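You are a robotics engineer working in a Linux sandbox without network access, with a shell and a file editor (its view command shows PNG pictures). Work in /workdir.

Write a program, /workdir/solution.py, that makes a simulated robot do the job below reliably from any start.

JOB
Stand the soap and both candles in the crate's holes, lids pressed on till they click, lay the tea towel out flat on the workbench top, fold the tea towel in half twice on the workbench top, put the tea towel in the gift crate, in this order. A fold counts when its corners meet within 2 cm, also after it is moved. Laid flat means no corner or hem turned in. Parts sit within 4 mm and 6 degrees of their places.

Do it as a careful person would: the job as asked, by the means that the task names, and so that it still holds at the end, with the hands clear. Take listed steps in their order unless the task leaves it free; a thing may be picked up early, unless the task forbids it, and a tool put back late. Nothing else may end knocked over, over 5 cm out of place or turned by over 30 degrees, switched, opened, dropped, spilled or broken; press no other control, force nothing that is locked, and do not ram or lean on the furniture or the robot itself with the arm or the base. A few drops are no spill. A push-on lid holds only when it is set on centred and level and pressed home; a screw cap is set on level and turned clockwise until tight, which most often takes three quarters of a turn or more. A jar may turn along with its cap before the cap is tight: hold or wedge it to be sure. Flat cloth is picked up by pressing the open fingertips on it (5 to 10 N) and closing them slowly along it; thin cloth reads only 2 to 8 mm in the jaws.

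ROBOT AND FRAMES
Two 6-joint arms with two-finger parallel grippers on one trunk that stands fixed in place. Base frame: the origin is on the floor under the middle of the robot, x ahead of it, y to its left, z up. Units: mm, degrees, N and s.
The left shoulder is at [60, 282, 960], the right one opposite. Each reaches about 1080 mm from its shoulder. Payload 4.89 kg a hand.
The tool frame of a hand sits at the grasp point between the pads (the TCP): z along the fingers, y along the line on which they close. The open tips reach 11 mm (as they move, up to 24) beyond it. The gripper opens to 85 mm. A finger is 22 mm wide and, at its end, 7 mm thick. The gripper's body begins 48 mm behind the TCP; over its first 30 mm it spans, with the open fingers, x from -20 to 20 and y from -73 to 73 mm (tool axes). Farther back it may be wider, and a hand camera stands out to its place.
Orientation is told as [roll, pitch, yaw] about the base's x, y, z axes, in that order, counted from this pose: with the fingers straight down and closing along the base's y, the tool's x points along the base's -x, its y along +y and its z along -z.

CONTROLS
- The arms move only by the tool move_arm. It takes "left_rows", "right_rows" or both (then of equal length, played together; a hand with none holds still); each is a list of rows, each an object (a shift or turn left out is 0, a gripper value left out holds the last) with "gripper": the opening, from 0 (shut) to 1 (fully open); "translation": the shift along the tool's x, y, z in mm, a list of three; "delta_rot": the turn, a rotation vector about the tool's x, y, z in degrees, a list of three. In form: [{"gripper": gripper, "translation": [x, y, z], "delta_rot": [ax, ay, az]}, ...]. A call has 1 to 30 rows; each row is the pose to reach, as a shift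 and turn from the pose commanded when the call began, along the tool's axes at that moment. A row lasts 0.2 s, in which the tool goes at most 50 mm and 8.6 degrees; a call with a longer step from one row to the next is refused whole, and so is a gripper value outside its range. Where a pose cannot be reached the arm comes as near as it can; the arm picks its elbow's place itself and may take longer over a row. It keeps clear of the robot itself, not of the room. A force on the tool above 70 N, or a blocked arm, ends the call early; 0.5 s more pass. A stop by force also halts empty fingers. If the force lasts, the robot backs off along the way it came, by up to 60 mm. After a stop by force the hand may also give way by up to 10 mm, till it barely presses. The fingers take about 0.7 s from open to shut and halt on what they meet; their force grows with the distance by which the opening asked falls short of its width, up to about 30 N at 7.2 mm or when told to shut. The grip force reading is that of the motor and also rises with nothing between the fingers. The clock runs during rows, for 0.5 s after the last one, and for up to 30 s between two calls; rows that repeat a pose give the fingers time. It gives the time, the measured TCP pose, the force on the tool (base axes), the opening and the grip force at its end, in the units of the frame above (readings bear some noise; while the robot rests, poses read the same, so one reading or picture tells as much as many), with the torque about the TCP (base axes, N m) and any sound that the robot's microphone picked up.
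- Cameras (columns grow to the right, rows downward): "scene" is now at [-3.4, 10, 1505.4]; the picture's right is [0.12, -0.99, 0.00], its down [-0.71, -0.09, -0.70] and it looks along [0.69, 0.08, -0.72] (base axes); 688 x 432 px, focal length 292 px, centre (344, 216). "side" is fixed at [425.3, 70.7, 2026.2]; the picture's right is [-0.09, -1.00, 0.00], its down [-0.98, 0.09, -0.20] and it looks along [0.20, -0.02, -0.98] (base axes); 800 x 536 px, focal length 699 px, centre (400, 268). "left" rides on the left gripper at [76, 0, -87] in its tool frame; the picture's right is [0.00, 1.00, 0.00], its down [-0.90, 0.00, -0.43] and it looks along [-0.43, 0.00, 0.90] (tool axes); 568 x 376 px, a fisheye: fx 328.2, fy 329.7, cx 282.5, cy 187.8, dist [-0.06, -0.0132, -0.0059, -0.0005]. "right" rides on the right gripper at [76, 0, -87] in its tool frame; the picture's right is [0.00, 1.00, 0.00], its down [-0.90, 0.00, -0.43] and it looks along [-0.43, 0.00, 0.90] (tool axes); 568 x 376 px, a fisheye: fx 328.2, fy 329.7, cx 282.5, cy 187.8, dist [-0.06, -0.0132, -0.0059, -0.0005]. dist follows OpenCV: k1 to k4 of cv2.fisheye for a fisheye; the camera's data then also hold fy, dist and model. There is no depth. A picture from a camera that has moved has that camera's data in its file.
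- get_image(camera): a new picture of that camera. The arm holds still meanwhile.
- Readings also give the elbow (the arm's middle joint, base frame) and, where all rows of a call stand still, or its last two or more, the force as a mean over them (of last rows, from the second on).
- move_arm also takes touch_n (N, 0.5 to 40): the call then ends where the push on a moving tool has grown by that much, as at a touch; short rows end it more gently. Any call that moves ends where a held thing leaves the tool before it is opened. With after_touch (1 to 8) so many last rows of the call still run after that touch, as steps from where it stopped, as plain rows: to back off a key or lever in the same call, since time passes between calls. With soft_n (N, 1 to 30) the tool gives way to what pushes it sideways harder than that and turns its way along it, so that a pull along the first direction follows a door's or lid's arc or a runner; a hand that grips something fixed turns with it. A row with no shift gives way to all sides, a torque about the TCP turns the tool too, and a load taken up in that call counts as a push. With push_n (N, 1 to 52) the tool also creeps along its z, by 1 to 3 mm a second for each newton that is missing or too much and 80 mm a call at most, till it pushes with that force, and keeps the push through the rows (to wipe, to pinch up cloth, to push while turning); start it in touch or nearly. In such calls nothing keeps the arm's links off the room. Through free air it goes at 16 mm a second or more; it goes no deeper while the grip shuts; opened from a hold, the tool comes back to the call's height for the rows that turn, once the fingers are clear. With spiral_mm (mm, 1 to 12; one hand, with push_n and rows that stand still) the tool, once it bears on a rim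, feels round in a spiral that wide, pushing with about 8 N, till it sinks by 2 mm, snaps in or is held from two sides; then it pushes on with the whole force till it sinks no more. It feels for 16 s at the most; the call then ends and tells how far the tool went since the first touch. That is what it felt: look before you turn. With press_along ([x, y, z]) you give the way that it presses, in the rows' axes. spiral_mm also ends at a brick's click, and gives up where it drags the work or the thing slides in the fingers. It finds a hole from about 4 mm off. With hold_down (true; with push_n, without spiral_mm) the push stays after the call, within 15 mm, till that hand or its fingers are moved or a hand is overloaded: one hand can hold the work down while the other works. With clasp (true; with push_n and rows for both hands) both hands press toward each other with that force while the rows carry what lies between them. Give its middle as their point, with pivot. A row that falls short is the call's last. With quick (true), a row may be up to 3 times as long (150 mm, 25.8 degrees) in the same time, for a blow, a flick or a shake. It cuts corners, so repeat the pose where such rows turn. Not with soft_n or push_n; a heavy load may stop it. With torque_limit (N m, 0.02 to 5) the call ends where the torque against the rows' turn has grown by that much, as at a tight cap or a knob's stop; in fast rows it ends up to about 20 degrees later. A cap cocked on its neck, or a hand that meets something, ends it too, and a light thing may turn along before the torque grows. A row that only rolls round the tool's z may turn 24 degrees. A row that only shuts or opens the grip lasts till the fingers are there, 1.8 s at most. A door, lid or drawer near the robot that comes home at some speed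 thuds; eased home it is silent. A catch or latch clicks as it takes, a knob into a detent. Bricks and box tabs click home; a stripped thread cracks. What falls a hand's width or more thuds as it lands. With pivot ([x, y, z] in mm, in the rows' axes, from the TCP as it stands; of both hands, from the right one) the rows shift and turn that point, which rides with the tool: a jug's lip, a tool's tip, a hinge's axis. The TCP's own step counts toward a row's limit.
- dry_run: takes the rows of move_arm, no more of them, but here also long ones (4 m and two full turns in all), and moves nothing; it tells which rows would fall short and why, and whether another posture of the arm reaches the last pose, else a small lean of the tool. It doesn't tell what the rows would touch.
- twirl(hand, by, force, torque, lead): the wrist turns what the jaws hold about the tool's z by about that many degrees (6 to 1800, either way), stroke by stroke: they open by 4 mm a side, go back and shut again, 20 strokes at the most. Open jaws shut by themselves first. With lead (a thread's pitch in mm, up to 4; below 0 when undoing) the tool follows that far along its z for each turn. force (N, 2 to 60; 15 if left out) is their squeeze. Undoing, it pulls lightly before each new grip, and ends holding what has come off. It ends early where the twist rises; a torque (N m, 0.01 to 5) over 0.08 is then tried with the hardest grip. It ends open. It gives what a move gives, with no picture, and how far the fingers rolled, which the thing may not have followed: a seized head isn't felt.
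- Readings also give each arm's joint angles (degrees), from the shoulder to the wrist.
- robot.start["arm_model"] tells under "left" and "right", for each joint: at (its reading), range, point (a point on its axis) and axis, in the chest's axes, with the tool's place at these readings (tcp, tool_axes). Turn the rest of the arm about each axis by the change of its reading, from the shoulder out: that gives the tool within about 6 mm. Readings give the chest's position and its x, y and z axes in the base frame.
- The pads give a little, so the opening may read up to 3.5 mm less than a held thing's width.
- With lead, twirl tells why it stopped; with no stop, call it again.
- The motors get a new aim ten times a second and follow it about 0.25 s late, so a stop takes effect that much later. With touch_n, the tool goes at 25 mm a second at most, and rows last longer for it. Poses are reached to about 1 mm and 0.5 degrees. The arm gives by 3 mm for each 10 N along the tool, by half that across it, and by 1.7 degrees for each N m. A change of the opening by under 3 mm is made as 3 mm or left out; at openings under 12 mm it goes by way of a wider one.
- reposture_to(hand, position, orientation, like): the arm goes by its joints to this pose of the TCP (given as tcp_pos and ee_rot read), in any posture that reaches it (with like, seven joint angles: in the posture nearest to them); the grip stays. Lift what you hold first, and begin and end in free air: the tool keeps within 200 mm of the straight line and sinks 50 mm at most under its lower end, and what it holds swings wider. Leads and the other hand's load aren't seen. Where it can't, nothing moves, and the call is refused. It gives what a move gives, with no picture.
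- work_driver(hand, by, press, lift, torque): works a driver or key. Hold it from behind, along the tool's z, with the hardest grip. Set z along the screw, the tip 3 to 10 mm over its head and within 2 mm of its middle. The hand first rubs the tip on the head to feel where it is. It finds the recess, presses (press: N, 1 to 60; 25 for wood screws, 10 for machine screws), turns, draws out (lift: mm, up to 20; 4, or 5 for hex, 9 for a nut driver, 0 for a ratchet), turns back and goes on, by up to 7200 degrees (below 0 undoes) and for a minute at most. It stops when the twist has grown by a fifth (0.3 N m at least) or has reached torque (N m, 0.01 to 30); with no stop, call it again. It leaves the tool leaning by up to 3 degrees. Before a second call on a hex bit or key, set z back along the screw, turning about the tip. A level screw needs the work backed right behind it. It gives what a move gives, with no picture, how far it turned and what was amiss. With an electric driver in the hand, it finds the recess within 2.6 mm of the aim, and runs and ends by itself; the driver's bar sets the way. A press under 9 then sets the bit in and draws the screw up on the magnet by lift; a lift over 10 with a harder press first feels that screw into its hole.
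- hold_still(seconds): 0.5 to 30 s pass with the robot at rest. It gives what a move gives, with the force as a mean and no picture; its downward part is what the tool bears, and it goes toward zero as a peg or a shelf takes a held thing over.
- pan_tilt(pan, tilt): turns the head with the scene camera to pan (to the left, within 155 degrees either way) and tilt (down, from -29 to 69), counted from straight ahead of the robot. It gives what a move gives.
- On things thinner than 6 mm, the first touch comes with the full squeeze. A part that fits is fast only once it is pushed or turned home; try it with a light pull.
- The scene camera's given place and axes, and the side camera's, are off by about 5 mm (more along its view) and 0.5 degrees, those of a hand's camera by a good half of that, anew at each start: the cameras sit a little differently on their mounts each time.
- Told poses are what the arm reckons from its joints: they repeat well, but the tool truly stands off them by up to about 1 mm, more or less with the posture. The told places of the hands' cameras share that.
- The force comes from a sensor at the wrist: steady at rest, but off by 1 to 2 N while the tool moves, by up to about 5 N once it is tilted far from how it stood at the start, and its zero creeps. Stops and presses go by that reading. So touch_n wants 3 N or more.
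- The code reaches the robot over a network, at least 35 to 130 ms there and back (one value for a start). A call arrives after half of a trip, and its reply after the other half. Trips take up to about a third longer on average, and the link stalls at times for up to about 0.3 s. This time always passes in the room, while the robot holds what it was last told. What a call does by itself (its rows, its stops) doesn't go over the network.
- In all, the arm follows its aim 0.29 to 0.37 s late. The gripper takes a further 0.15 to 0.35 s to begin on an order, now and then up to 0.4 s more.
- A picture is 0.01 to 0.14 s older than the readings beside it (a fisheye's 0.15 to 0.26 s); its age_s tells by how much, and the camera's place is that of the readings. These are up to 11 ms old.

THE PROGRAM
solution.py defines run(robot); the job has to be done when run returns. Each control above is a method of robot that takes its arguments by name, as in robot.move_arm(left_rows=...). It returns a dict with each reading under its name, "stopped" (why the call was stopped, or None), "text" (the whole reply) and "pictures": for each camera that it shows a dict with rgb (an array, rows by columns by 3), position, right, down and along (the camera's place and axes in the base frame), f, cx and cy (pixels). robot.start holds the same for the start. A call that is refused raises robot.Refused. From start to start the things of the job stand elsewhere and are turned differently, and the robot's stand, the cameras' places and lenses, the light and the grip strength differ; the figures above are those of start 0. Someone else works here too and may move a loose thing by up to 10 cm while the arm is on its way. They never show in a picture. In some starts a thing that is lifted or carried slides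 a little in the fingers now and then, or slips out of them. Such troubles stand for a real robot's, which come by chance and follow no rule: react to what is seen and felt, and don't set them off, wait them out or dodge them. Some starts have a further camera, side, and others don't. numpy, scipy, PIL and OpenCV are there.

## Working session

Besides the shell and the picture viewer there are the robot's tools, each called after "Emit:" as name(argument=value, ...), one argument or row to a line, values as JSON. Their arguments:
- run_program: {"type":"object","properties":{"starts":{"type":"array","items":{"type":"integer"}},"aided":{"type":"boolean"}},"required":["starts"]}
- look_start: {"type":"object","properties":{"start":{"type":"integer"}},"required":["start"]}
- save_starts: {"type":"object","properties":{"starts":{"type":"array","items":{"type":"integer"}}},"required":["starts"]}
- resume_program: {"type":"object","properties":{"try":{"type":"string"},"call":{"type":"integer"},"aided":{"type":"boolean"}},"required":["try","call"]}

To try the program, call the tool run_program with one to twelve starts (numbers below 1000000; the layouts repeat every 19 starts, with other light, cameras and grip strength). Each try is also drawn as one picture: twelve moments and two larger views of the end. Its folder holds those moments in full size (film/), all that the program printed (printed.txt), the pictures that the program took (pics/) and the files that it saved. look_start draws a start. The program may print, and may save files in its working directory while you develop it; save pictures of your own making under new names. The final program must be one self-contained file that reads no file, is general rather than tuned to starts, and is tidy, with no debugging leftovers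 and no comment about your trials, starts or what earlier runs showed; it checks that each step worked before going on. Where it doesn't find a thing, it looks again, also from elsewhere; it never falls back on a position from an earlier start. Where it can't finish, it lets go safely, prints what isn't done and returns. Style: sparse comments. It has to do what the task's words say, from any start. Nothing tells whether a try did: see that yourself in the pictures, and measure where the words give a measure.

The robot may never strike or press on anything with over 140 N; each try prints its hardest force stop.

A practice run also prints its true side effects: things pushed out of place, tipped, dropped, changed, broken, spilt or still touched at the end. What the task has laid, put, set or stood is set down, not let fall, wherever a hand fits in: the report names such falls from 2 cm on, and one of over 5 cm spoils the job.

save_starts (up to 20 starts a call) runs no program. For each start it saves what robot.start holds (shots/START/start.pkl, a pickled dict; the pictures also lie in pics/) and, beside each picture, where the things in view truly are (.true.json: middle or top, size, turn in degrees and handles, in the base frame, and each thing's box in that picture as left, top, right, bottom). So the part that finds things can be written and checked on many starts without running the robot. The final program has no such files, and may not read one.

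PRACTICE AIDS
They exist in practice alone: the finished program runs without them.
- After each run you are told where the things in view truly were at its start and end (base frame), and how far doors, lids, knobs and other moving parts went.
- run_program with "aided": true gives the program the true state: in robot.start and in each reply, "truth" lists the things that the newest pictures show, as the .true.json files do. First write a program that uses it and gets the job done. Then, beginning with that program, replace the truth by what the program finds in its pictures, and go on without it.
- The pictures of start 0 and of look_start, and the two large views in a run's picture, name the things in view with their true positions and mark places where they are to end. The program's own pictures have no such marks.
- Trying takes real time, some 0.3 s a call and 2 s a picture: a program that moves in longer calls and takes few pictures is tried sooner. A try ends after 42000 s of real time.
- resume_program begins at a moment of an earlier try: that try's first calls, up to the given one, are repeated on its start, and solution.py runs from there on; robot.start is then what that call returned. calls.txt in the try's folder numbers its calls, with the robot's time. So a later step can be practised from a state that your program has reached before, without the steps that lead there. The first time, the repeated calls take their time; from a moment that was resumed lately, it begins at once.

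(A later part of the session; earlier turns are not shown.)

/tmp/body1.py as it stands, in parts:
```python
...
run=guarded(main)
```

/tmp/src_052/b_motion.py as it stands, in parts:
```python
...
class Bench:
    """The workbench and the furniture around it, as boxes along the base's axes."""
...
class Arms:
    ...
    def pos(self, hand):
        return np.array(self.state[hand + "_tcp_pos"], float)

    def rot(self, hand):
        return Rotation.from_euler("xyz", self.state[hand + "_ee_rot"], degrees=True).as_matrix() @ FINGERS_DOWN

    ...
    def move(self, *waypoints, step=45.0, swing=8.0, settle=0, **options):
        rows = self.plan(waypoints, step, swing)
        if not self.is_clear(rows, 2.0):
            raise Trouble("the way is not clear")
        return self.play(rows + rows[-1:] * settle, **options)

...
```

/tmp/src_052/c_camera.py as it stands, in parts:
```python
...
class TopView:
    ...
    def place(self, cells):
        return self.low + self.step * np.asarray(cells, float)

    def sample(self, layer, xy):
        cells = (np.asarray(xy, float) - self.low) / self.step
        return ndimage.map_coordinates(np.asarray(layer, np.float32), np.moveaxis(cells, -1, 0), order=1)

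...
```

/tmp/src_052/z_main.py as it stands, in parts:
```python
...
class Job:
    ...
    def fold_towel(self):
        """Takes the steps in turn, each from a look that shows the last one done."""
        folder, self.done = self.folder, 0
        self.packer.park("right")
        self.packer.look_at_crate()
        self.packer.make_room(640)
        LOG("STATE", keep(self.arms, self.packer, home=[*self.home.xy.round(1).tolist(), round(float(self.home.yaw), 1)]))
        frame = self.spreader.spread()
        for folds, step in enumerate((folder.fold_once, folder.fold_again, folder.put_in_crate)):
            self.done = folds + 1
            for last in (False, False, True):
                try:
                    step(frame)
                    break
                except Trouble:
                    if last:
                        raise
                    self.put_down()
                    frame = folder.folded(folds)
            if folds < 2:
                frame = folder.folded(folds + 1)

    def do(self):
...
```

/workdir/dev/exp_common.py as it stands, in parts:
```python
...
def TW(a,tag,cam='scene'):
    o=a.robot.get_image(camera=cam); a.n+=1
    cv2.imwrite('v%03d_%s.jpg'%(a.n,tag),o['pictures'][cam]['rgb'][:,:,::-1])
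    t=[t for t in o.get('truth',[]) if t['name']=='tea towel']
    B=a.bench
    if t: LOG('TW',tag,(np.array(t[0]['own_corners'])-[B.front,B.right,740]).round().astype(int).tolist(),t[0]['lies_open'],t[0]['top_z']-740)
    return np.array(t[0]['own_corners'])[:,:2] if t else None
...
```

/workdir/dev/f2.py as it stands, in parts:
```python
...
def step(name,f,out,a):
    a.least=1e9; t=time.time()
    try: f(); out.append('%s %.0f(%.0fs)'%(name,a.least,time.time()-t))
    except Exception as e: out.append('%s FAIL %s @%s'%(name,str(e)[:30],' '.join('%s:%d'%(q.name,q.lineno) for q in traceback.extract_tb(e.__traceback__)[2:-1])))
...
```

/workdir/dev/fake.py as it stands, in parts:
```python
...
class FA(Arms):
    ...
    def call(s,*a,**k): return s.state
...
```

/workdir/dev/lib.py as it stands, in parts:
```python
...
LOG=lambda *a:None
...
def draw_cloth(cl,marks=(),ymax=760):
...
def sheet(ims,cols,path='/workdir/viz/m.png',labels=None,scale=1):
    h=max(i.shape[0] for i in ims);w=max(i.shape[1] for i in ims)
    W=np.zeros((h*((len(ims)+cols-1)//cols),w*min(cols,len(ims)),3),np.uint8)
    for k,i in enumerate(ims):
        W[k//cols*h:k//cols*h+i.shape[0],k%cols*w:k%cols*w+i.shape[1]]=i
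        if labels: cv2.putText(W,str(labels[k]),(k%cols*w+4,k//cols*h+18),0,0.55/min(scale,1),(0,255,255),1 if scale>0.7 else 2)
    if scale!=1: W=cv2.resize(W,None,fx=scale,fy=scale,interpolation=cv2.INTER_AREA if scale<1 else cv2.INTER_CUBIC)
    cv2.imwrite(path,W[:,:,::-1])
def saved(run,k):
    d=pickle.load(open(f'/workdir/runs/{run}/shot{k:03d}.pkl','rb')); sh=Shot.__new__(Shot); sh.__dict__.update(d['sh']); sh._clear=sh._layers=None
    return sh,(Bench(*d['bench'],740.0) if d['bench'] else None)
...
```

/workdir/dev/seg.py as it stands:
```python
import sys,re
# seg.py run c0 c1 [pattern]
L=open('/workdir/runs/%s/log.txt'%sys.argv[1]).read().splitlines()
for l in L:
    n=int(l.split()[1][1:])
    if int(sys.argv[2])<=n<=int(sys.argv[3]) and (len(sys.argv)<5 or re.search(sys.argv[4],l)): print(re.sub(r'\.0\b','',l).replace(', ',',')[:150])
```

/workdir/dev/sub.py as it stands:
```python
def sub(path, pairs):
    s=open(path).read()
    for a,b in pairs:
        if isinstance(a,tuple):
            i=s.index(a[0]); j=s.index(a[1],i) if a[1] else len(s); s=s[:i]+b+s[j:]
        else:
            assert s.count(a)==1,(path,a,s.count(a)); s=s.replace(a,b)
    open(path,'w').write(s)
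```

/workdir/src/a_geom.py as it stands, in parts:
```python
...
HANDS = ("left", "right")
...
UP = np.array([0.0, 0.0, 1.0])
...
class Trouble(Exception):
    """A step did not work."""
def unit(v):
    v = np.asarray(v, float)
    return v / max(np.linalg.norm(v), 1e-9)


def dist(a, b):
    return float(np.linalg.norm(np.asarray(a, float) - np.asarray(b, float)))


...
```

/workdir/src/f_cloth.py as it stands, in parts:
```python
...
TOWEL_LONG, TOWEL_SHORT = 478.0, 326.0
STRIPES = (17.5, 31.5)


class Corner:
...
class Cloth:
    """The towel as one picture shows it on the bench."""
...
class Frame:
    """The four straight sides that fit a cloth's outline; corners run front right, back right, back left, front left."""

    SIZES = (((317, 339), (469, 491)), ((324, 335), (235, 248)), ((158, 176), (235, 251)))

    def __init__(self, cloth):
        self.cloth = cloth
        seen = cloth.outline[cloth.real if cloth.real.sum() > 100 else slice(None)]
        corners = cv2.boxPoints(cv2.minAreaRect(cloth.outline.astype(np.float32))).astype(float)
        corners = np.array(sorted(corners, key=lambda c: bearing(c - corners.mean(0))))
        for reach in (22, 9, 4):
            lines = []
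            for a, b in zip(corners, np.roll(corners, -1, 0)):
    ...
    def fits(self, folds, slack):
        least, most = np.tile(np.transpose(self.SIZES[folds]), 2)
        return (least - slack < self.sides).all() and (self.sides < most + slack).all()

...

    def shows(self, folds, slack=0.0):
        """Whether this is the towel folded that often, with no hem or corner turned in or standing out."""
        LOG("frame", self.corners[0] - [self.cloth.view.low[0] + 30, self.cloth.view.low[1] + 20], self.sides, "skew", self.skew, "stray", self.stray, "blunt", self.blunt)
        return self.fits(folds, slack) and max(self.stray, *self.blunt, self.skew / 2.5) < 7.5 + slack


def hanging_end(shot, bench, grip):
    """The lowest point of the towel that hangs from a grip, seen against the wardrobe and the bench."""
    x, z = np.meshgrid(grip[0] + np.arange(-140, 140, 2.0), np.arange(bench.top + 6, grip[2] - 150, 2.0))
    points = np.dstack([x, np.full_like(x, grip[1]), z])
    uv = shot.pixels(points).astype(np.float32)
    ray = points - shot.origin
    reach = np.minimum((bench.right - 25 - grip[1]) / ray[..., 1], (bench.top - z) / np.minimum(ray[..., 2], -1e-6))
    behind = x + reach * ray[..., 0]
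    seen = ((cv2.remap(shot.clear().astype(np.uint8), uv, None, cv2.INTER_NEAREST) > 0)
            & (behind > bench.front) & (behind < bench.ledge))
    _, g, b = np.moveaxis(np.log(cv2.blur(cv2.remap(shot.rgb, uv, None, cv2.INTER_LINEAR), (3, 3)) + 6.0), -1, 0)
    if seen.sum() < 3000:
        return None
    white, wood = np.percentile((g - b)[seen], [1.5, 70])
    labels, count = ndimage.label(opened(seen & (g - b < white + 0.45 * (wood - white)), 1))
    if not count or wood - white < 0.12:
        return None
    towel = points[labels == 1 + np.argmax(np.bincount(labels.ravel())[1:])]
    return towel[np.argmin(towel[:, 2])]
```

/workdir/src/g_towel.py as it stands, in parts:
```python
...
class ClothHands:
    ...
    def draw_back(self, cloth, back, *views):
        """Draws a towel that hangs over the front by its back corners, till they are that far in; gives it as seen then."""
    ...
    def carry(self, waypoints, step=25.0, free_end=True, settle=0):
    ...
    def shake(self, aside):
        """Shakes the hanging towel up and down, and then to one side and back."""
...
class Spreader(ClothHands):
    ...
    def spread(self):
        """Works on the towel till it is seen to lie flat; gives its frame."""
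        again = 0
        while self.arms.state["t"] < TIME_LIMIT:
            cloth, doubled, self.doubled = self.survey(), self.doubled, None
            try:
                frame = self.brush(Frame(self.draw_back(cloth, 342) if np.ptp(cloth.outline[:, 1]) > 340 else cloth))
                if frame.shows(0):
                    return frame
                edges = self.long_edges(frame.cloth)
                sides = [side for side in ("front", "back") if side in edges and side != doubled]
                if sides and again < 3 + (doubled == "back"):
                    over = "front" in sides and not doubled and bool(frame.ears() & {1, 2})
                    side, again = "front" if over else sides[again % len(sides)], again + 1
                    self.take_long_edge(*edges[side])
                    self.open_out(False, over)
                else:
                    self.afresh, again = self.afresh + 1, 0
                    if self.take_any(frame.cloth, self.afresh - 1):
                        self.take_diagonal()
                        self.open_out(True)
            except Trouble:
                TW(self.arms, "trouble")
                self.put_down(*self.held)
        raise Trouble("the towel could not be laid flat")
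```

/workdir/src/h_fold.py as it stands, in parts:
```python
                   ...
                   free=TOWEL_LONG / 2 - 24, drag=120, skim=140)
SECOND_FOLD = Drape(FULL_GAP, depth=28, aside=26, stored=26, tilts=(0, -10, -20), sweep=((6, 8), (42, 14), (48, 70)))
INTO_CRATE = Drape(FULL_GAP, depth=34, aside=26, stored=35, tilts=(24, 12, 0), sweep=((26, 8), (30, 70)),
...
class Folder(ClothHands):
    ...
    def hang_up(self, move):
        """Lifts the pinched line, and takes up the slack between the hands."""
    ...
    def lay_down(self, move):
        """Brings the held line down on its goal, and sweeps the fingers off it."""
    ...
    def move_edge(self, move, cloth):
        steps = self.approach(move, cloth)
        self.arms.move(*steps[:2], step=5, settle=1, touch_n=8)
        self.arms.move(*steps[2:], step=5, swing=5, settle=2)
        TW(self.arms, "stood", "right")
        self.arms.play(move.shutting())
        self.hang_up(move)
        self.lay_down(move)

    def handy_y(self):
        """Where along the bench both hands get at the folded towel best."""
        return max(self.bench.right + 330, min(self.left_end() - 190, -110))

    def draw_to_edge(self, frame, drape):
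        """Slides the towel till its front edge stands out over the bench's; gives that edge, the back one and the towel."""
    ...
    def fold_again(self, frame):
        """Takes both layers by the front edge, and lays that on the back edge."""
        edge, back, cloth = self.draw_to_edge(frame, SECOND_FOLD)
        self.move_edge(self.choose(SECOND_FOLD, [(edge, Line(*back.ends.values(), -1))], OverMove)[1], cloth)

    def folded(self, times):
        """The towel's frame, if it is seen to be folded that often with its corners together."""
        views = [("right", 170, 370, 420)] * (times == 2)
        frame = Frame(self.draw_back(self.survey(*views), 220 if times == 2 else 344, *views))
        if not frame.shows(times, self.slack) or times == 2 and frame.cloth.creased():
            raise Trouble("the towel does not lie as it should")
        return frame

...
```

```bash
cd /workdir; cat src/c_camera.py; cat dev/story.py dev/f1.py dev/folds.py
```

```text
# ---------------------------------------------------------------- pictures

class Shot:
    """A picture with its camera, and what of the robot stands in its way."""

    def __init__(self, data, poses=None, gaps=None, hand=None, mount=None):
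        self.rgb = np.ascontiguousarray(data["rgb"][..., :3])
        self.origin = np.array(data["position"], float)
        self.axes = np.column_stack([unit(data[k]) for k in ("right", "down", "along")])
        self.focal = np.array([data["f"], data.get("fy", data["f"])], float)
        self.centre = np.array([data["cx"], data["cy"]], float)
        self.lens = np.array(data["dist"], float) if data.get("model") == "fisheye" else None
        self.poses, self.gaps, self.hand = poses or {}, gaps or {}, hand
        self.told = self.origin, self.axes
        self._clear = self._layers = None
        if mount is not None:
            self.remount(mount)

    def remount(self, mount):
        """Corrects the camera's place by a shift (mm) and a turn (degrees) in its own axes."""
        origin, axes = self.told
        self.origin = origin + axes @ mount[:3]
        self.axes = axes @ Rotation.from_rotvec(mount[3:], degrees=True).as_matrix()

    def bent(self, angle):
        a2 = angle ** 2
        return 1 + a2 * (self.lens[0] + a2 * (self.lens[1] + a2 * (self.lens[2] + a2 * self.lens[3])))

    def pixels(self, points):
        d = (np.asarray(points, float) - self.origin) @ self.axes
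        if self.lens is None:
            scale = 1 / np.maximum(d[..., 2], 1e-3)
        else:
            off = np.hypot(d[..., 0], d[..., 1]) + 1e-9
            angle = np.arctan2(off, d[..., 2])
            held = np.minimum(angle, 1.25)
            scale = (held * self.bent(held) + angle - held) / off
        return self.centre + self.focal * d[..., :2] * scale[..., None]

    def rays(self, pixels):
        q = (np.asarray(pixels, float) - self.centre) / self.focal
        if self.lens is None:
            d = np.concatenate([q, np.ones_like(q[..., :1])], -1)
        else:
            off = np.linalg.norm(q, axis=-1, keepdims=True) + 1e-9
            angle = off
            for _ in range(8):
                angle = np.minimum(off / self.bent(angle), 1.3)
            d = np.concatenate([q / off * np.sin(angle), np.cos(angle)], -1)
        return d / np.linalg.norm(d, axis=-1, keepdims=True) @ self.axes.T

    def on_level(self, pixels, z):
        d = self.rays(pixels)
        return self.origin + d * ((z - self.origin[2]) / np.minimum(d[..., 2:], -1e-6))

    def layers(self):
        """Brightness, and how far each pixel leans from the wood's colour to that of each kind of part."""
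        if self._layers is None:
            r, g, b = np.moveaxis(np.log(cv2.GaussianBlur(self.rgb.astype(np.float32), (0, 0), 0.7) + 8), -1, 0)
            wood = self.clear() & (g > np.median(g)) & (g - b > np.percentile(g - b, 50))
            red, yellow = (v - np.median(v[wood]) for v in (r - g, g - b))
            off_wood = red - yellow * np.where(yellow > 0, 0.85, 0.55)
            lit = g > np.median(g[wood]) - 2.0
            self._layers = {"light": (r + g) / 2,
                            "candle": np.clip(-off_wood / 0.17, 0, 1) * (lit & (yellow < 0.3)),
                            "soap": np.clip(-yellow / 0.5, 0, 1) * lit,
                            "lid": np.clip(off_wood / 0.12, 0, 1) * (lit & ~grown(yellow < -0.33, 3))}
        return self._layers

    def hide(self, points):
        outline = cv2.convexHull(np.clip(self.pixels(points), -4000, 4000).astype(np.int32))
        self._clear = self.clear() & (cv2.fillConvexPoly(np.zeros(self.rgb.shape[:2], np.uint8), outline, 1) == 0)

    def clear(self):
        """Mask of the pixels that the robot does not hide."""
        if self._clear is not None:
            return self._clear
        h, w = self.rgb.shape[:2]
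        hidden = np.zeros((h, w), np.uint8)
        for hand, (p, r) in self.poses.items():
            if hand == self.hand:
                continue
            balls = np.column_stack(arm_posture(hand, p, r)[:2])
            reach = self.gaps[hand] / 2 + 5
            tips = [[*(p + s * reach * r[:, 1] + t * r[:, 2]), 14] for s in (-1, 1) for t in (-35, -20, -5, 10)]
            for *c, radius in np.vstack([balls, tips]):
                away = c - self.origin
                if away @ self.axes[:, 2] < 0.2 * np.linalg.norm(away):
                    continue
                u = unit(np.cross(away, [0.6, 0.0, 0.8]))
                t = np.linspace(0, 2 * np.pi, 16)[:, None]
                ring = c + 1.12 * radius * (np.cos(t) * u + np.sin(t) * np.cross(unit(away), u))
                cv2.fillConvexPoly(hidden, np.clip(self.pixels(ring), -4000, 4000).astype(np.int32), 1)
        if self.hand:
            p, r = self.poses[self.hand]
            gap = self.gaps[self.hand]
            grid = np.dstack(np.meshgrid(np.arange(w), np.arange(h)))
            d, o = self.rays(grid) @ r, (self.origin - p) @ r
            for x in (13.0, 0.0, -13.0):
                t = (x - o[0]) / np.minimum(d[..., 0], -1e-6)
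                y, back = abs(o[1] + t * d[..., 1]), tip_reach(gap) + 4 - (o[2] + t * d[..., 2])
                outer = gap / 2 + 12 + np.clip(back - 28, 0, 22) * 0.9
                hidden[(back > 0) & (y < outer) & ((y > gap / 2 - 3.5) | (back > 62))] = 1
            hidden[d @ r.T @ self.axes[:, 2] < 0.52] = 1
        self._clear = hidden == 0
        return self._clear


class TopView:
    """A picture redrawn from straight above on the level z; rows run along x, columns along y."""

    def __init__(self, shot, low, high, z, step=1.0):
        self.shot, self.low, self.z, self.step = shot, np.array(low, float), z, step
        self.x, self.y = np.meshgrid(np.arange(low[0], high[0], step), np.arange(low[1], high[1], step),
                                     indexing="ij")
        uv = shot.pixels(np.dstack([self.x, self.y, np.full_like(self.x, z)])).astype(np.float32)
        self.rgb = cv2.remap(shot.rgb, uv, None, cv2.INTER_CUBIC).astype(np.float32)
        self.seen = cv2.remap(shot.clear().astype(np.uint8) * 255, uv, None, cv2.INTER_LINEAR) > 250

    def place(self, cells):
        return self.low + self.step * np.asarray(cells, float)

    def sample(self, layer, xy):
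        cells = (np.asarray(xy, float) - self.low) / self.step
        return ndimage.map_coordinates(np.asarray(layer, np.float32), np.moveaxis(cells, -1, 0), order=1)

    def logs(self, blur):
        return np.log(cv2.GaussianBlur(self.rgb, (0, 0), blur / self.step).clip(0) + 6)


def disc(radius):
    return cv2.getStructuringElement(cv2.MORPH_ELLIPSE, (2 * radius + 1, 2 * radius + 1))


def opened(mask, radius):
    return cv2.morphologyEx(mask.astype(np.uint8), cv2.MORPH_OPEN, disc(radius)) > 0


def closed(mask, radius):
    return cv2.morphologyEx(mask.astype(np.uint8), cv2.MORPH_CLOSE, disc(radius)) > 0


def grown(mask, radius):
    return cv2.dilate(mask.astype(np.uint8), disc(radius)) > 0


def local_mean(values, where, sigma):
    """Mean of the values at the nearest places that count."""
    size = values.shape[::-1]
    small = [cv2.resize(a.astype(np.float32), None, fx=0.25, fy=0.25, interpolation=cv2.INTER_AREA)
             for a in (values * where, where)]
    total, weight = (cv2.GaussianBlur(a, (0, 0), sigma / 4) + 0.01 * cv2.GaussianBlur(a, (0, 0), sigma)
                     + 1e-5 * a.mean() for a in small)
    return cv2.resize(total / np.maximum(weight, 1e-12), size)


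def fit_line(points):
    middle = points.mean(0)
    return middle, np.linalg.svd(points - middle, full_matrices=False)[2][0]


def crossing(p, d, q, e):
    return p + d * (normal(e) @ (q - p)) / (normal(e) @ d)


import sys,re,glob,ast,numpy as np
def cs(l): return np.array(ast.literal_eval(l[l.index('[['):l.index(']]')+2]),float)
for d in sorted(glob.glob('/workdir/runs/%s_start*'%sys.argv[1])):
    L=open(d+'/log.txt').read().splitlines(); out=[]; on=False; span=0; t=None
    for i,l in enumerate(L):
        w=l.split(' ',3)+['']
        if w[2]=='STATE': on=True
        if not on: continue
        if ' TW hang' in l:
            c=cs(l); out.append('\n    %s %s H%.0f'%(w[0],w[1],np.linalg.norm(c-[175,330,570],axis=1).min()))
        if ' TW trail' in l: t=cs(l)
        if w[2]=='lowest':
            p=ast.literal_eval(l[l.index('['):l.index(']')+1]); e=np.linalg.norm(t[:,:2]-p,axis=1)[t[:,2]<25]
            out.append('%s%.0f'%('t' if 'True' in l else 'n',e.min() if len(e) else 999))
        if w[2]=='span' and (i+1==len(L) or L[i+1].split()[2]!='span'): out.append('S%.0f'%float(w[3].split()[0]))
        if w[2]=='apex': out.append('X')
        if ' TW before' in l:
            c=cs(l); z=np.sort(c[:,2]); out.append('L%s(%d,%d,%d,%d)'%(w[1],*z))
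        if w[2]=='open':
            out.append('o'+w[3].replace(' ','').replace('.0',''))
        if w[2]=='frame':
            s=ast.literal_eval(re.findall(r'\[[^\]]*\]',l)[1]); v=[float(x) for x in l.split()[-5::2]]
            if s[1]>400 and s[0]>270: out.append('F%s:%.0f/%.0f,%.0f,%.0f'%(w[1],min(s[0],s[2]),min(s[1],s[3]),v[1],v[2]))
        if w[2]=='line': out.append('FOLD')
        if w[2]=='TROUBLE': out.append('!'+w[3][:28].replace('the ','').replace(' ','_'))
    print(d[-2:],' '.join(out))
import sys,re,glob,ast,numpy as np
def cs(l): return np.array(ast.literal_eval(l[l.index('[['):l.index(']]')+2]),float)
for d in sorted(glob.glob('/workdir/runs/%s_start*'%sys.argv[1])):
    L=open(d+'/log.txt').read().splitlines()
    for i,l in enumerate(L):
        if ' TW survey' in l: last=l
        if l.split()[2]=='frame': fr=l
        if ' TW pinch' in l and float(last.split()[-2])>0.9:
            a,b=cs(last),cs(l); o=sorted(range(4),key=lambda k:(a[k,0]>170,a[k,1])); sh=(b-a)[o]
            e=cs(next(x for x in L[i:] if ' TW survey' in x))[o]
            f0=ast.literal_eval(fr[fr.index('['):fr.index(']')+1])
            print(d[-2:],l.split()[1],'z',a[o,2].astype(int).tolist(),'top',last.split()[-1],'FRcorner err',(f0-a[o[0],:2]).round().tolist(),'dy front',sh[:2,1].tolist(),'back',sh[2:,1].tolist(),'gaps',L[i+2].split(' ',2)[2][:10],'res',(e[0]-e[1])[:2].tolist(),(e[2]-e[3])[:2].tolist())
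import sys,re,glob,ast,numpy as np,itertools
def cs(l): return np.array(ast.literal_eval(l[l.index('[['):l.index(']]')+2]),float)
for d in sorted(glob.glob('/workdir/runs/%s_start*'%sys.argv[1])):
    L=open(d+'/log.txt').read().splitlines(); on=False; last=None; fr=''
    for i,l in enumerate(L):
        w=l.split(' ',3)
        if ' TW survey' in l or ' TW packed' in l: last=l
        if w[2]=='frame':
            fr=re.sub(r'\.\d','',w[3][w[3].index(']')+2:]).replace(', ',',').replace('skew ','').replace('stray ','').replace('blunt ','')
            if on:
                c=cs(last); p=lambda a,b:(c[a]-c[b])[:2].astype(int).tolist()
                print('    ',last.split()[1],str([p(0,1),p(3,2),p(0,3)]).replace(' ',''),'top',last.split()[-1],fr)
        if w[2]=='line' and not on:
            on=True; c=cs(last); print(d[-2:],w[0],'flat',[int(np.linalg.norm(c[a,:2]-c[b,:2])) for a,b in((0,1),(1,2),(2,3),(3,0))],fr,w[3].replace(' ',''))
        if on and w[2] in('TROUBLE','edge'): print('      ',w[1],w[2],w[3][:60])
        if w[2]=='STATE': on=False
```

```bash
cd /workdir/dev; cat > /tmp/e1.py <<'EOF'
from sub import sub
sub('../src/f_cloth.py',[
('''STRIPES = (17.5, 31.5)
''','''STRIPES = (17.5, 31.5)
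HEART = np.array([49.0, 64.0])
'''),
('''    SIZES = (((317, 339), (469, 491)), ((324, 335), (235, 248)), ((158, 176), (235, 251)))
''','''    SIZES = (((317, 339), (469, 491)), ((324, 338), (235, 248)), ((158, 176), (235, 251)))
    BLUNT = (7.5, np.array([9, 9, 15, 15]), 9)
'''),
(('    def shows(self','def hanging_end'),'''    def hearts(self):
        """For each corner, how far the heart that is printed by it lies from its place."""
        cloth = self.cloth
        ink = cv2.GaussianBlur(cloth.red * cloth.mask, (0, 0), 7)
        shifts = np.mgrid[-24:25, -15:16].reshape(2, -1).T
        offsets = []
        for k, corner in enumerate(self.corners):
            axes = np.array([unit(self.corners[other] - corner) for other in (k ^ 1, 3 - k)])
            strength = cloth.view.sample(ink, corner + (HEART + shifts) @ axes)
            offsets.append(np.linalg.norm(shifts[strength.argmax()]) if strength.max() > 0.4 * ink.max() else np.inf)
        return np.sort(offsets)

    def shows(self, folds, slack=0.0):
        """Whether this is the towel folded that often, with no hem or corner turned in or standing out."""
        LOG("frame", self.corners[0] - [self.cloth.view.low[0] + 30, self.cloth.view.low[1] + 20], self.sides, "skew", self.skew, "stray", self.stray, "blunt", self.blunt, "hearts", self.hearts())
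        return (self.fits(folds, slack) and (self.blunt < self.BLUNT[folds] + slack).all() and self.skew < 19 + 2.5 * slack
                and (self.stray < 7.5 + slack if folds == 0 else self.stray < 11 + slack and self.hearts()[1] < 12.5 + slack))


'''),
])
EOF
PYTHONPATH=. python3 /tmp/e1.py
cat > hearts.py <<'EOF'
from lib import *
import re,ast
def cs(l): return np.array(ast.literal_eval(l[l.index('[['):l.index(']]')+2]),float)
for d in sorted(sum((glob.glob('/workdir/runs/%s_start*'%r) for r in sys.argv[1:]),[])):
    L=open(d+'/log.txt').read().splitlines(); run=d.split('/')[-1]
    for l in L:
        if ' TW survey' in l or ' TW packed' in l: last=l
        if l.split()[2]!='frame': continue
        k=int(last.split()[1][1:])-1
        try: sh,B=saved(run,k)
        except Exception as e: continue
        if 'packed' in last:
            y=cs(last)[:,1].mean()+B.right; B=Bench(B.front,y-320,752)
        cl=Cloth(sh,B)
        if not cl.found: continue
        F=Frame(cl); f=[i for i in range(3) if F.fits(i,22)]
        if not f or f[0]==0: continue
        c=cs(last)[:,:2]
        t=max(dist(c[0],c[1]),dist(c[2],c[3])) if f[0]==1 else max(dist(a,b) for a in c for b in c)
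        print(run[1:3],run[9:],k,'P' if 'packed' in last else ' ',f[0],'true %3.0f'%t,'OK' if F.shows(f[0],4*('packed' in last)) else '--',F.hearts()[:2].round(),F.sides.round().astype(int),'%.0f %.0f'%(F.skew,F.stray),F.blunt.round().astype(int))
EOF
python3 hearts.py 052 055 053 054
```

```text
52 19 710   1 true   7 OK [3. 6.] [334 240 328 238] 1 3 [5 5 3 1]
52 19 739   2 true   9 OK [4. 8.] [169 240 164 242] 0 2 [3 3 0 2]
52 19 751   2 true   9 OK [3. 7.] [164 240 166 240] 2 2 [2 2 2 2]
52 19 787 P 2 true 220 -- [4. 7.] [153 244 147 222] 1 15 [1 6 4 3]
52 20 213   1 true   4 OK [2. 4.] [327 240 328 241] 3 3 [5 2 2 1]
52 20 242   2 true  30 -- [11. 16.] [179 244 160 241] 3 12 [ 4 15  1  2]
52 20 255   2 true  30 -- [11. 15.] [179 244 161 241] 3 12 [ 4 15  1  3]
52 20 363   1 true   5 OK [2. 3.] [329 239 329 242] 1 3 [5 3 0 1]
52 20 392   2 true  17 -- [ 8. 11.] [163 253 177 242] 8 19 [ 2  1 22  1]
52 20 405   2 true  17 -- [ 8. 10.] [162 254 176 242] 7 20 [ 2  2 23  1]
52 20 530   1 true   4 -- [4. 7.] [327 238 330 233] 1 4 [8 4 5 4]
52 20 543   1 true   4 -- [4. 8.] [327 238 330 233] 1 4 [8 4 5 3]
52 20 640   1 true  16 -- [ 8. 13.] [328 239 330 240] 1 3 [4 1 3 2]
52 20 669   2 true  18 -- [5. 9.] [164 246 165 247] 1 8 [ 2 10  0  3]
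52 20 682   2 true  18 -- [5. 9.] [163 246 164 245] 2 9 [ 2 11  0  3]
52 20 827   1 true  10 OK [3. 4.] [335 239 330 238] 0 3 [4 3 1 3]
52 20 856   2 true  16 OK [10. 11.] [174 245 164 241] 1 7 [5 9 4 4]
52 20 868   2 true  16 OK [ 9. 11.] [163 240 173 245] 3 7 [3 2 4 9]
52 20 912 P 2 true  13 OK [6. 6.] [161 238 175 235] 8 6 [4 3 7 6]
52 22 514   1 true   6 OK [1. 5.] [334 240 329 240] 1 4 [4 4 2 2]
52 22 543   2 true  24 -- [9. 9.] [176 238 170 245] 5 10 [ 4  5 12  2]
52 22 556   2 true  24 -- [8. 9.] [175 238 169 243] 5 10 [ 4  4 13  2]
52 23 312   1 true  14 OK [3. 4.] [337 242 331 241] 3 4 [2 7 2 3]
52 23 325   1 true  14 OK [3. 4.] [337 242 331 241] 1 4 [2 6 1 3]
52 24 762   1 true  19 -- [ 8. 10.] [343 234 325 241] 0 10 [11  3  8  3]
52 24 775   1 true  19 -- [8. 8.] [341 235 325 241] 2 10 [10  4  9  3]
52 26 213   1 true   2 OK [2. 4.] [331 239 331 241] 4 2 [3 2 0 2]
52 26 243   2 true   9 OK [4. 8.] [169 238 166 244] 0 2 [3 3 1 2]
52 26 255   2 true   9 OK [3. 9.] [167 242 168 240] 2 2 [2 2 3 3]
52 27 699   1 true  20 OK [4. 6.] [333 241 330 241] 5 9 [ 4  5 12  2]
52 27 712   1 true  20 OK [4. 5.] [333 241 330 241] 6 8 [ 3  5 12  2]
52 27 852   1 true  16 OK [ 9. 12.] [335 239 333 239] 4 7 [8 3 1 7]
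52 27 881   2 true  44 -- [ 9. 28.] [171 255 165 246] 14 18 [ 1 19  6  4]
52 27 894   2 true  44 -- [ 9. 15.] [167 254 165 245] 11 14 [ 1 15  8  4]
52 28 214   1 true  24 OK [1. 6.] [332 240 330 240] 0 3 [5 4 1 1]
52 28 243   2 true  32 OK [7. 8.] [171 240 164 244] 0 5 [2 7 1 1]
52 28 255   2 true  30 OK [ 7. 10.] [166 243 174 241] 5 5 [0 1 1 6]
52 28 788   1 true   6 OK [0. 6.] [327 240 332 241] 4 7 [6 1 1 1]
52 28 817   2 true  19 -- [ 9. 10.] [170 243 161 245] 10 9 [ 3 12  1  2]
52 28 830   2 true  19 -- [ 9. 11.] [169 244 161 243] 12 9 [ 2 12  1  3]
52 28 948   1 true  11 OK [5. 9.] [334 239 328 235] 1 6 [5 6 2 2]
52 28 977   2 true  27 -- [12. 20.] [168 253 164 244] 9 13 [ 1 17  0  4]
52 29 238   1 true   6 OK [0. 5.] [331 240 328 241] 2 4 [4 4 2 1]
52 29 268   2 true  66 -- [ 4. inf] [160 238 162 243] 3 4 [3 1 1 3]
52 29 280   2 true  66 -- [ 5. inf] [166 239 161 235] 4 3 [1 4 0 2]
53 14 212   1 true   7 OK [2. 4.] [330 240 328 243] 2 6 [6 2 2 2]
53 14 242   2 true  29 -- [ 8. 21.] [169 239 165 246] 4 4 [4 2 2 2]
53 14 254   2 true  28 -- [ 6. 20.] [167 243 173 238] 2 4 [0 1 3 1]
54 14 212   1 true   7 OK [2. 3.] [330 241 328 243] 2 6 [6 2 2 1]
54 14 242   2 true  14 OK [4. 8.] [167 241 166 242] 6 4 [3 4 2 3]
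54 14 254   2 true  11 OK [4. 9.] [170 241 168 240] 1 4 [2 3 3 4]
54 14 291 P 2 true   6 OK [2. 9.] [167 240 164 235] 0 3 [0 3 2 2]
55 21 273   1 true   9 OK [1. 5.] [333 241 332 241] 6 5 [3 5 3 2]
55 21 304   2 true  32 -- [ 8. 10.] [171 248 170 243] 9 8 [ 5 10  2  3]
55 21 317   2 true  32 -- [10. 12.] [178 247 167 243] 2 10 [ 5 14  1  3]
55 22 219   1 true  16 -- [13. 28.] [328 239 327 237] 1 7 [4 4 4 1]
55 22 250   2 true  13 OK [4. 5.] [165 241 168 248] 0 10 [3 6 2 5]
55 22 263   2 true  13 OK [3. 5.] [164 241 167 246] 0 7 [3 6 3 5]
55 22 365   1 true  12 OK [2. 4.] [336 237 328 238] 4 4 [5 5 0 2]
55 22 378   1 true  12 OK [2. 3.] [336 237 329 238] 4 4 [6 5 1 2]
55 25 217   1 true  31 -- [ 5. 25.] [329 238 324 235] 2 5 [3 3 2 7]
55 25 230   1 true  31 -- [ 5. 25.] [329 238 324 235] 2 5 [3 3 1 7]
55 25 465   1 true   8 OK [1. 8.] [330 238 330 240] 0 4 [6 5 1 2]
55 25 496   2 true  12 OK [ 5. 11.] [172 241 165 241] 4 5 [7 1 3 3]
55 25 508   2 true  12 OK [4. 9.] [166 237 168 240] 6 4 [2 2 5 3]
55 25 545 P 2 true   6 OK [1. 9.] [162 241 166 235] 2 3 [1 2 2 1]
55 29 231   1 true   3 OK [2. 5.] [327 240 330 240] 2 4 [2 4 2 1]
55 29 262   2 true  12 OK [1. 4.] [158 241 165 245] 1 4 [3 4 3 3]
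55 29 274   2 true  10 OK [1. 7.] [170 241 161 237] 4 3 [2 4 0 3]
55 29 311 P 2 true  18 -- [3. 6.] [152 248 143 235] 0 3 [4 4 3 4]
55 31 292   1 true  20 -- [ 8. 28.] [333 238 331 238] 5 6 [7 4 1 4]
55 31 323   2 true 215 -- [ 5. 11.] [155 237 171 249] 20 12 [4 2 3 3]
55 31 336   2 true 215 -- [ 2. 11.] [154 237 161 246] 12 8 [4 2 1 3]
55 32 221   1 true   5 OK [1. 6.] [332 237 330 241] 3 3 [4 5 1 1]
55 32 252   2 true   9 OK [6. 7.] [172 240 162 242] 4 4 [5 5 0 1]
55 32 264   2 true   9 OK [5. 7.] [164 240 168 240] 1 3 [0 1 3 5]
55 32 301 P 2 true   8 OK [ 1. 11.] [162 241 169 235] 0 3 [0 2 2 3]
55 34 216   1 true   5 OK [1. 6.] [330 239 334 242] 2 9 [ 4  3 14  2]
55 34 229   1 true   5 OK [1. 6.] [330 239 334 242] 1 9 [ 4  2 13  2]
55 34 346   1 true   5 OK [3. 5.] [328 240 334 242] 1 9 [ 3  4 13  2]
55 34 359   1 true   5 OK [3. 6.] [328 241 334 242] 2 8 [ 3  4 12  1]
55 35 307   1 true  43 -- [3. 9.] [330 245 327 215] 1 5 [0 5 1 1]
55 35 320   1 true  43 -- [2. 9.] [330 244 328 216] 0 5 [0 5 1 1]
55 37 212   1 true   4 OK [1. 3.] [333 239 330 240] 5 3 [3 4 0 1]
55 37 243   2 true  19 OK [4. 7.] [164 240 164 245] 3 6 [1 7 1 3]
55 37 255   2 true  18 OK [ 3. 10.] [167 244 167 240] 3 6 [1 2 1 8]
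55 37 259   2 true  18 OK [ 3. 10.] [166 244 168 240] 3 5 [1 3 1 8]
55 37 272   2 true  18 OK [4. 9.] [166 243 167 240] 3 6 [1 3 1 9]
55 38 215   1 true   3 OK [1. 5.] [329 240 330 241] 2 3 [4 3 1 2]
55 38 246   2 true   9 OK [4. 7.] [168 241 165 244] 1 3 [3 3 1 2]
55 38 258   2 true   9 OK [4. 7.] [164 242 167 243] 3 2 [1 2 2 3]
55 38 295 P 2 true   6 OK [1. 7.] [162 240 161 235] 3 4 [0 2 3 3]
```

```bash
cd /workdir/dev; cat > /tmp/e2.py <<'EOF'
from sub import sub
sub('../src/g_towel.py',[('self.draw_back(cloth, 342)','self.draw_back(cloth, 345)')])
sub('../src/h_fold.py',[
('aside=26, stored=26','aside=26, stored=29'),
('''        self.hang_up(move)
        self.lay_down(move)

    def fold_again''','''        self.hang_up(move)
        self.carry([{hand: (self.arms.pos(hand) + 45 * UP, self.arms.rot(hand)) for hand in HANDS}])
        self.shake(-100 * move.goal.body)
        self.arms.call("hold_still", seconds=1); TW(self.arms, "shaken", "right")
        self.lay_down(move)
        return self.folded(1)

    def fold_again'''),
('''OverMove)[1], cloth)
''','''OverMove)[1], cloth)
        frame = self.folded(2)
        LOG("over", (frame.corners[1:3] - back.middle) @ back.body)
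        if ((frame.corners[1:3] - back.middle) @ back.body).max() > 19 + self.slack:
            raise Trouble("the upper half reaches over the lower one")
        return frame
'''),
])
sub('../src/z_main.py',[
('''                    step(frame)
''','''                    frame = step(frame)
'''),
('''            if folds < 2:
                frame = folder.folded(folds + 1)
''',''),
])
EOF
PYTHONPATH=. python3 /tmp/e2.py; cd ..; sed -i 's/v=\[float(x) for x in l.split()\[-5::2\]\]/v=[0,float(l.split("stray ")[1].split()[0]),np.max(ast.literal_eval(l.split("blunt ")[1].split(" hearts")[0]))]/' dev/story.py; python3 dev/story.py 055
```

```text
21 
    228 c115 H29 t2 S547 X S409 Lc156(12,92,287,301) o200[7,11] Fc184:318/424,14,17 !stopped_in_row_14_(right_han Fc199:318/420,9,11 S444 Lc224(17,23,275,281) o248[10,15] Fc252:329/476,3,3 FOLD FOLD !towel_does_not_lie_as_it 
    703 c328 H14 !towel's_end_was_not_foun 
    795 c367 H176 n3 n12 t2 
    907 c404 H28 n90 t2 S524 X S432 Lc454(20,70,276,281) o235[-3,17] S468 Lc486(13,15,284,287) o284[-10.5,2] S472 Lc518(1,17,288,292) o289[4,10] !towel_could_not_be_laid_ !time_is_up
22 
    215 c113 H34 n41 n59 n56 S501 X S429 Lc170(18,22,277,281) o290[25,34] Fc198:328/477,3,4 FOLD FOLD !towel_does_not_lie_as_it 
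    590 c274 H18 t2 S571 X S436 Lc316(18,28,277,278) o301[31,37] Fc344:327/473,3,4 FOLD !towel_does_not_lie_as_it 
    852 c390 H192 n5 n3 n1 
    954 c425 H25 n4 t13 S583 !towel_slipped_out 
    1072 c469 H107 t30 S513 X S465 Lc513(55,187,211,276) o335[-38,-10] !towel_could_not_be_laid_ !time_is_up
25 
    242 c126 H28 t13 S546 X S428 Lc168(27,32,282,294) o312[2.3,25] Fc196:325/478,2,3 FOLD !towel_does_not_lie_as_it 
    512 c242 H165 t6 
    579 c267 H28 t0 S530 X S439 Lc310(26,104,283,287) o326[-24,28] 
    731 c332 H39 t1 S532 X S437 Lc375(28,162,282,287) o325[-38,27] S463 Lc407(13,14,289,289) o360[4,16] Fc435:326/478,4,6 FOLD FOLD FOLD
29 
    192 c99 H11 t4 S549 X S450 Lc140(18,25,273,281) o322[26.6,31] Fc168:327/476,5,8 S458 Lc191(15,21,270,276) o336[28,32] Fc210:327/476,4,7 FOLD FOLD FOLD 
    763 c341 H91 t4 
    829 c364 H21 n45 n41 n31 S532 X S448 Lc419(21,39,276,287) o320[19.6,29] Fc447:327/479,20,28 S474 Lc468(21,39,265,275) o354[26,31] Fc487:327/476,19,27 S466 Lc508(20,40,263,274) o339[26,30] !towel_could_not_be_laid_ !time_is_up
31 
    223 c114 H36 n35 n24 n37 
    336 c150 H30 t4 S475 X S431 Lc193(22,171,268,277) o291[-38,-1] S461 Lc225(13,15,281,292) o332[9,21] Fc244:327/474,3,3 FOLD FOLD !towel_does_not_lie_as_it 
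    789 c347 H13 n70 n66 n51 
    901 c383 H121 t2 
    960 c407 H31 n24 n2 n25 S536 X S437 Lc464(24,78,277,281) o301[-19,25] S465 Lc496(19,42,289,292) o337[-10,14] !towel_could_not_be_laid_ !time_is_up
32 
    234 c114 H31 n28 n41 t4 S544 X S416 Lc172(16,18,280,284) o205[22,24] Fc200:328/477,2,4 FOLD FOLD FOLD
33 
    228 c114 H44 n4 t3 S546 X S415 Lc163(25,30,256,277) o299[4,14] Fc191:326/476,20,28 S461 Lc212(15,42,270,278) o356[2,10] Fc231:326/480,21,30 S458 Lc254(15,38,270,277) o353[11,14.4] Fc273:327/476,20,27 S458 Lc296(13,40,272,278) o356[11,14] Fc315:328/476,21,29 
    729 c328 H23 t3 S552 X S364 Lc370(32,100,246,287) o236[-23,2] 
    888 c392 H8 t77 S484 X S439 Lc435(33,144,284,287) o331[-38,7] 
    1041 c456 H15 t4 S584 !towel_slipped_out 
    1133 c491 H28 t2 S558 X S449 Lc533(26,80,273,283) o342[2,15] !towel_could_not_be_laid_ !time_is_up
34 
    245 c122 H36 t43 S479 X S422 Lc167(19,28,277,299) o275[23,34] Fc195:328/478,3,4 FOLD !towel_does_not_lie_as_it 
    521 c242 H33 n92 n96 t2 S553 X S443 Lc297(19,24,277,280) o302[33,38] Fc325:328/478,4,5 FOLD !towel_does_not_lie_as_it 
    837 c371 H197 t3 
    898 c393 H23 n56 t2 !towel_slipped_out 
    1008 c434 H27 n49 n50 t84 S462 X S449 Lc498(123,227,251,295) o314[-38,-38] !towel_could_not_be_laid_ !time_is_up
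35 
    191 c102 H16 t1 
    249 c126 H32 t3 S537 X S444 Lc167(16,23,278,284) o309[9,18] Fc195:328/475,4,5 FOLD !stopped_in_row_4_(left_hand) Fc215:320/420,34,8 !towel_does_not_lie_as_it Fc228:321/420,34,9 S467 Lc249(11,13,270,282) o340[11,16.8] Fc277:328/476,2,2 FOLD !towel_does_not_lie_as_it 
    718 c332 H9 n145 n150 n154 
    826 c368 H181 t2 
    899 c393 H36 n10 n4 n4 !no_corner_of_towel_was_c 
    1059 c456 H43 t4 S546 X S400 Lc499(21,70,276,305) o257[-20,12] !towel_could_not_be_laid_ !time_is_up
36 
    230 c117 H36 t1 
    289 c139 H39 t49 S526 X S449 Lc180(28,133,277,283) o279[-38,4.7] 
    439 c201 H80 t4 S534 X S428 Lc243(25,32,276,283) o255[13,19] Fc262:315/470,14,24 
    604 c273 H45 t3 S545 X S376 Lc314(11,41,275,295) o186[-30,14.4] 
    753 c338 H67 t2 S537 X S442 Lc379(30,44,276,282) o273[11,17] Fc407:327/475,20,29 S461 Lc428(17,41,270,279) o292[10,18] Fc447:326/475,20,28 S462 Lc468(17,41,269,279) o298[9.9,17.1] Fc487:326/476,20,29 S462 Lc508(19,43,271,277) o297[8,17] !towel_could_not_be_laid_ !time_is_up
37 
    232 c118 H24 t2 S532 X S440 Lc163(11,20,281,290) o272[17,24] Fc191:328/476,2,4 FOLD FOLD !towel_does_not_lie_as_it !towel_does_not_lie_as_it 
    606 c284 H116 n210 n226 n200 
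    717 c320 H206 t9 
    776 c342 H22 !towel's_end_was_not_foun 
    841 c368 H164 n11 n11 n6 
    949 c403 H9 !towel's_end_was_not_foun !towel_could_not_be_pinch Fc455:349/512,161,144 !towel_could_not_be_pinch !towel_could_not_be_pinch !towel_could_not_be_laid_ !time_is_up
38 
    232 c116 H36 n27 t29 S484 X S421 Lc166(20,29,278,295) o256[18,28] Fc194:329/477,3,4 FOLD FOLD FOLD
```

```bash
cd /workdir; python3 dev/seg.py 055_start21 315 345 | cut -c1-200; echo; python3 dev/seg.py 055_start37 336 470 | cut -c1-200; cat dev/pm.py
```

```text
678 c318 TW survey [[318,324,1],[304,320,12],[304,320,1],[290,308,2]] 0.3 30
678 c318 frame [142.9,304.8] [177.7,246.8,167.1,243.2] skew 2.5 stray 10.2 blunt 13.9
683 c320 take right [320.2,322.2] True True [-1.9,1.9]
692 c323 pinched right 55 0 20 12.5
703 c328 TW hang [[172,326,590],[170,336,582],[202,270,273],[250,276,295]] 0.1 590
703 c328 end [145,330,188]
717 c332 TW trail [[172,124,287],[170,134,279],[198,142,1],[196,110,1]] 0.1 287
722 c334 TROUBLE the towel's end was not found
722 c335 TW trouble [[172,124,287],[170,134,279],[198,142,1],[196,110,1]] 0.1 287
738 c343 TW survey [[212,106,23],[212,126,39],[200,136,1],[200,106,1]] 0.2 50
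738 c343 frame [175.1,-11.6] [178.8,257.2,133.8,230.4] skew 104.8 stray 51.4 blunt 88.4

761 c336 pinched right 42 0 0 2.4
776 c342 TW hang [[132,326,276],[152,286,268],[176,310,580],[168,313,549]] 0.1 580
776 c342 end [217,330,192]
790 c346 TW trail [[166,150,4],[180,176,1],[176,111,274],[168,113,243]] 0.1 274
795 c348 TROUBLE the towel's end was not found
795 c349 TW trouble [[166,150,4],[180,176,1],[176,110,274],[168,113,243]] 0.1 274
811 c357 TW survey [[164,153,1],[178,180,1],[228,104,9],[222,120,6]] 0.2 64
811 c357 frame [156.4,140] [147.5,277.6,161.7,233.2] skew 32.2 stray 67.3 blunt 97.8
826 c362 pinched right 55 0 0 7.1
841 c368 TW hang [[184,258,408],[172,281,414],[148,401,256],[156,387,250]] 0.1 614
841 c368 end [147,330,250]
856 c372 TW trail [[180,60,43],[158,84,49],[156,358,5],[144,338,1]] 0.1 250
861 c374 lowest [144.9,360] False 0
879 c379 TW trail [[136,76,42],[132,102,51],[192,342,1],[172,332,1]] 0.1 250
883 c381 lowest [192.5,352.6] False 0
900 c385 TW trail [[220,72,45],[182,84,50],[114,337,10],[102,341,1]] 0.1 252
904 c387 lowest [109.3,341] False 0
922 c394 take right [109.3,341] False False [-1.9,-15]
934 c397 pinched right 55 0 0 7.1
949 c403 TW hang [[140,348,311],[202,312,298],[174,322,574],[182,309,581]] 0.1 600
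949 c403 end [203,330,252]
964 c407 TW trail [[162,216,1],[200,263,1],[174,122,209],[180,109,216]] 0.2 234
969 c409 TROUBLE the towel's end was not found
969 c410 TW trouble [[162,216,1],[200,263,1],[174,122,209],[180,109,216]] 0.2 234
984 c418 TW survey [[164,217,1],[200,265,1],[216,128,19],[228,99,10]] 0.2 62
984 c418 frame [58.4,102.8] [262.1,531.9,333.8,511.5] skew 43.9 stray 132.4 blunt 125.7
1000 c423 pinched right 55 0 0 0
1008 c429 cut [32] stopped in row 3 (right hand): the held thing left the tool;
1013 c431 pinched right 55 0 0 0
1020 c437 cut [46.8] stopped in row 1 (right hand): the held thing left the tool;
1025 c439 cut [21.2] stopped in row 4 (right hand): the held thing left the tool;
1029 c441 pinched right 55 0 0 0
1038 c447 cut [38.4] stopped in row 4 (right hand): the held thing left the tool;
1043 c449 pinched right 55 0 0 0
1044 c450 TROUBLE the towel could not be pinched
1044 c451 TW trouble [[164,217,1],[200,265,1],[216,128,19],[228,99,10]] 0.2 62
1049 c455 TW survey [[164,217,1],[200,265,1],[216,128,19],[228,99,10]] 0.2 62
1049 c455 frame [43.2,92.1] [360.4,527.2,348.7,512.4] skew 10.6 stray 160.8 blunt 144.1
1061 c460 pinched right 55 0 0 0
1071 c466 pinched right 55 0 0 0
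import sys,glob,cv2,numpy as np,re
# pm.py cols width run:c,c ...
cols,w=int(sys.argv[1]),int(sys.argv[2]); ims=[]
for a in sys.argv[3:]:
    r,ks=a.split(':')
    for k in ks.split(','):
        f=sorted(glob.glob('/workdir/runs/%s/v*.jpg'%r),key=lambda x:abs(int(re.findall(r'/v(\d+)_',x)[0])-int(k)))[0]
        ims.append(cv2.putText(cv2.resize(cv2.imread(f),(w,w*2//3),interpolation=cv2.INTER_AREA),r[-2:]+' '+f.split('/')[-1][1:-4],(5,20),0,0.6,(0,255,0),2))
while len(ims)%cols: ims.append(ims[0]*0)
cv2.imwrite('/workdir/viz/m.png',np.vstack([np.hstack(ims[i:i+cols]) for i in range(0,len(ims),cols)]))
```

```bash
cd /workdir/dev; cat > /tmp/v1.py <<'EOF'
from lib import *
ims=[];lab=[]
for run,k in (('055_start21',334),('055_start37',348),('055_start37',409),('055_start37',417),('055_start37',454),('055_start37',422)):
    for kk in (k,k-1,k+1,k-2):
        if os.path.exists(f'/workdir/runs/{run}/shot{kk:03d}.pkl'): break
    sh,B=saved(run,kk); cl=Cloth(sh,B)
    ims+= [cv2.resize(sh.rgb,(568,376)),cv2.resize(draw_cloth(cl),(568,376))]; lab+=[run[-2:]+' %d'%kk,str(cl.found)]
sheet(ims,4,labels=lab,scale=0.8)
EOF
PYTHONPATH=. python3 /tmp/v1.py
```

```text
Traceback (most recent call last):
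  File "/tmp/v1.py", line 1, in <module>
    from lib import *
  File "/workdir/dev/lib.py", line 3, in <module>
    exec(''.join(open(f).read() for f in sorted(glob.glob('/workdir/src/[a-z]_*.py'))))
    ~~~~^^^^^^^^^^^^^^^^^^^^^^^^^^^^^^^^^^^^^^^^^^^^^^^^^^^^^^^^^^^^^^^^^^^^^^^^^^^^^^^
  File "<string>", line 7, in <module>
ModuleNotFoundError: No module named 'cv2'
```

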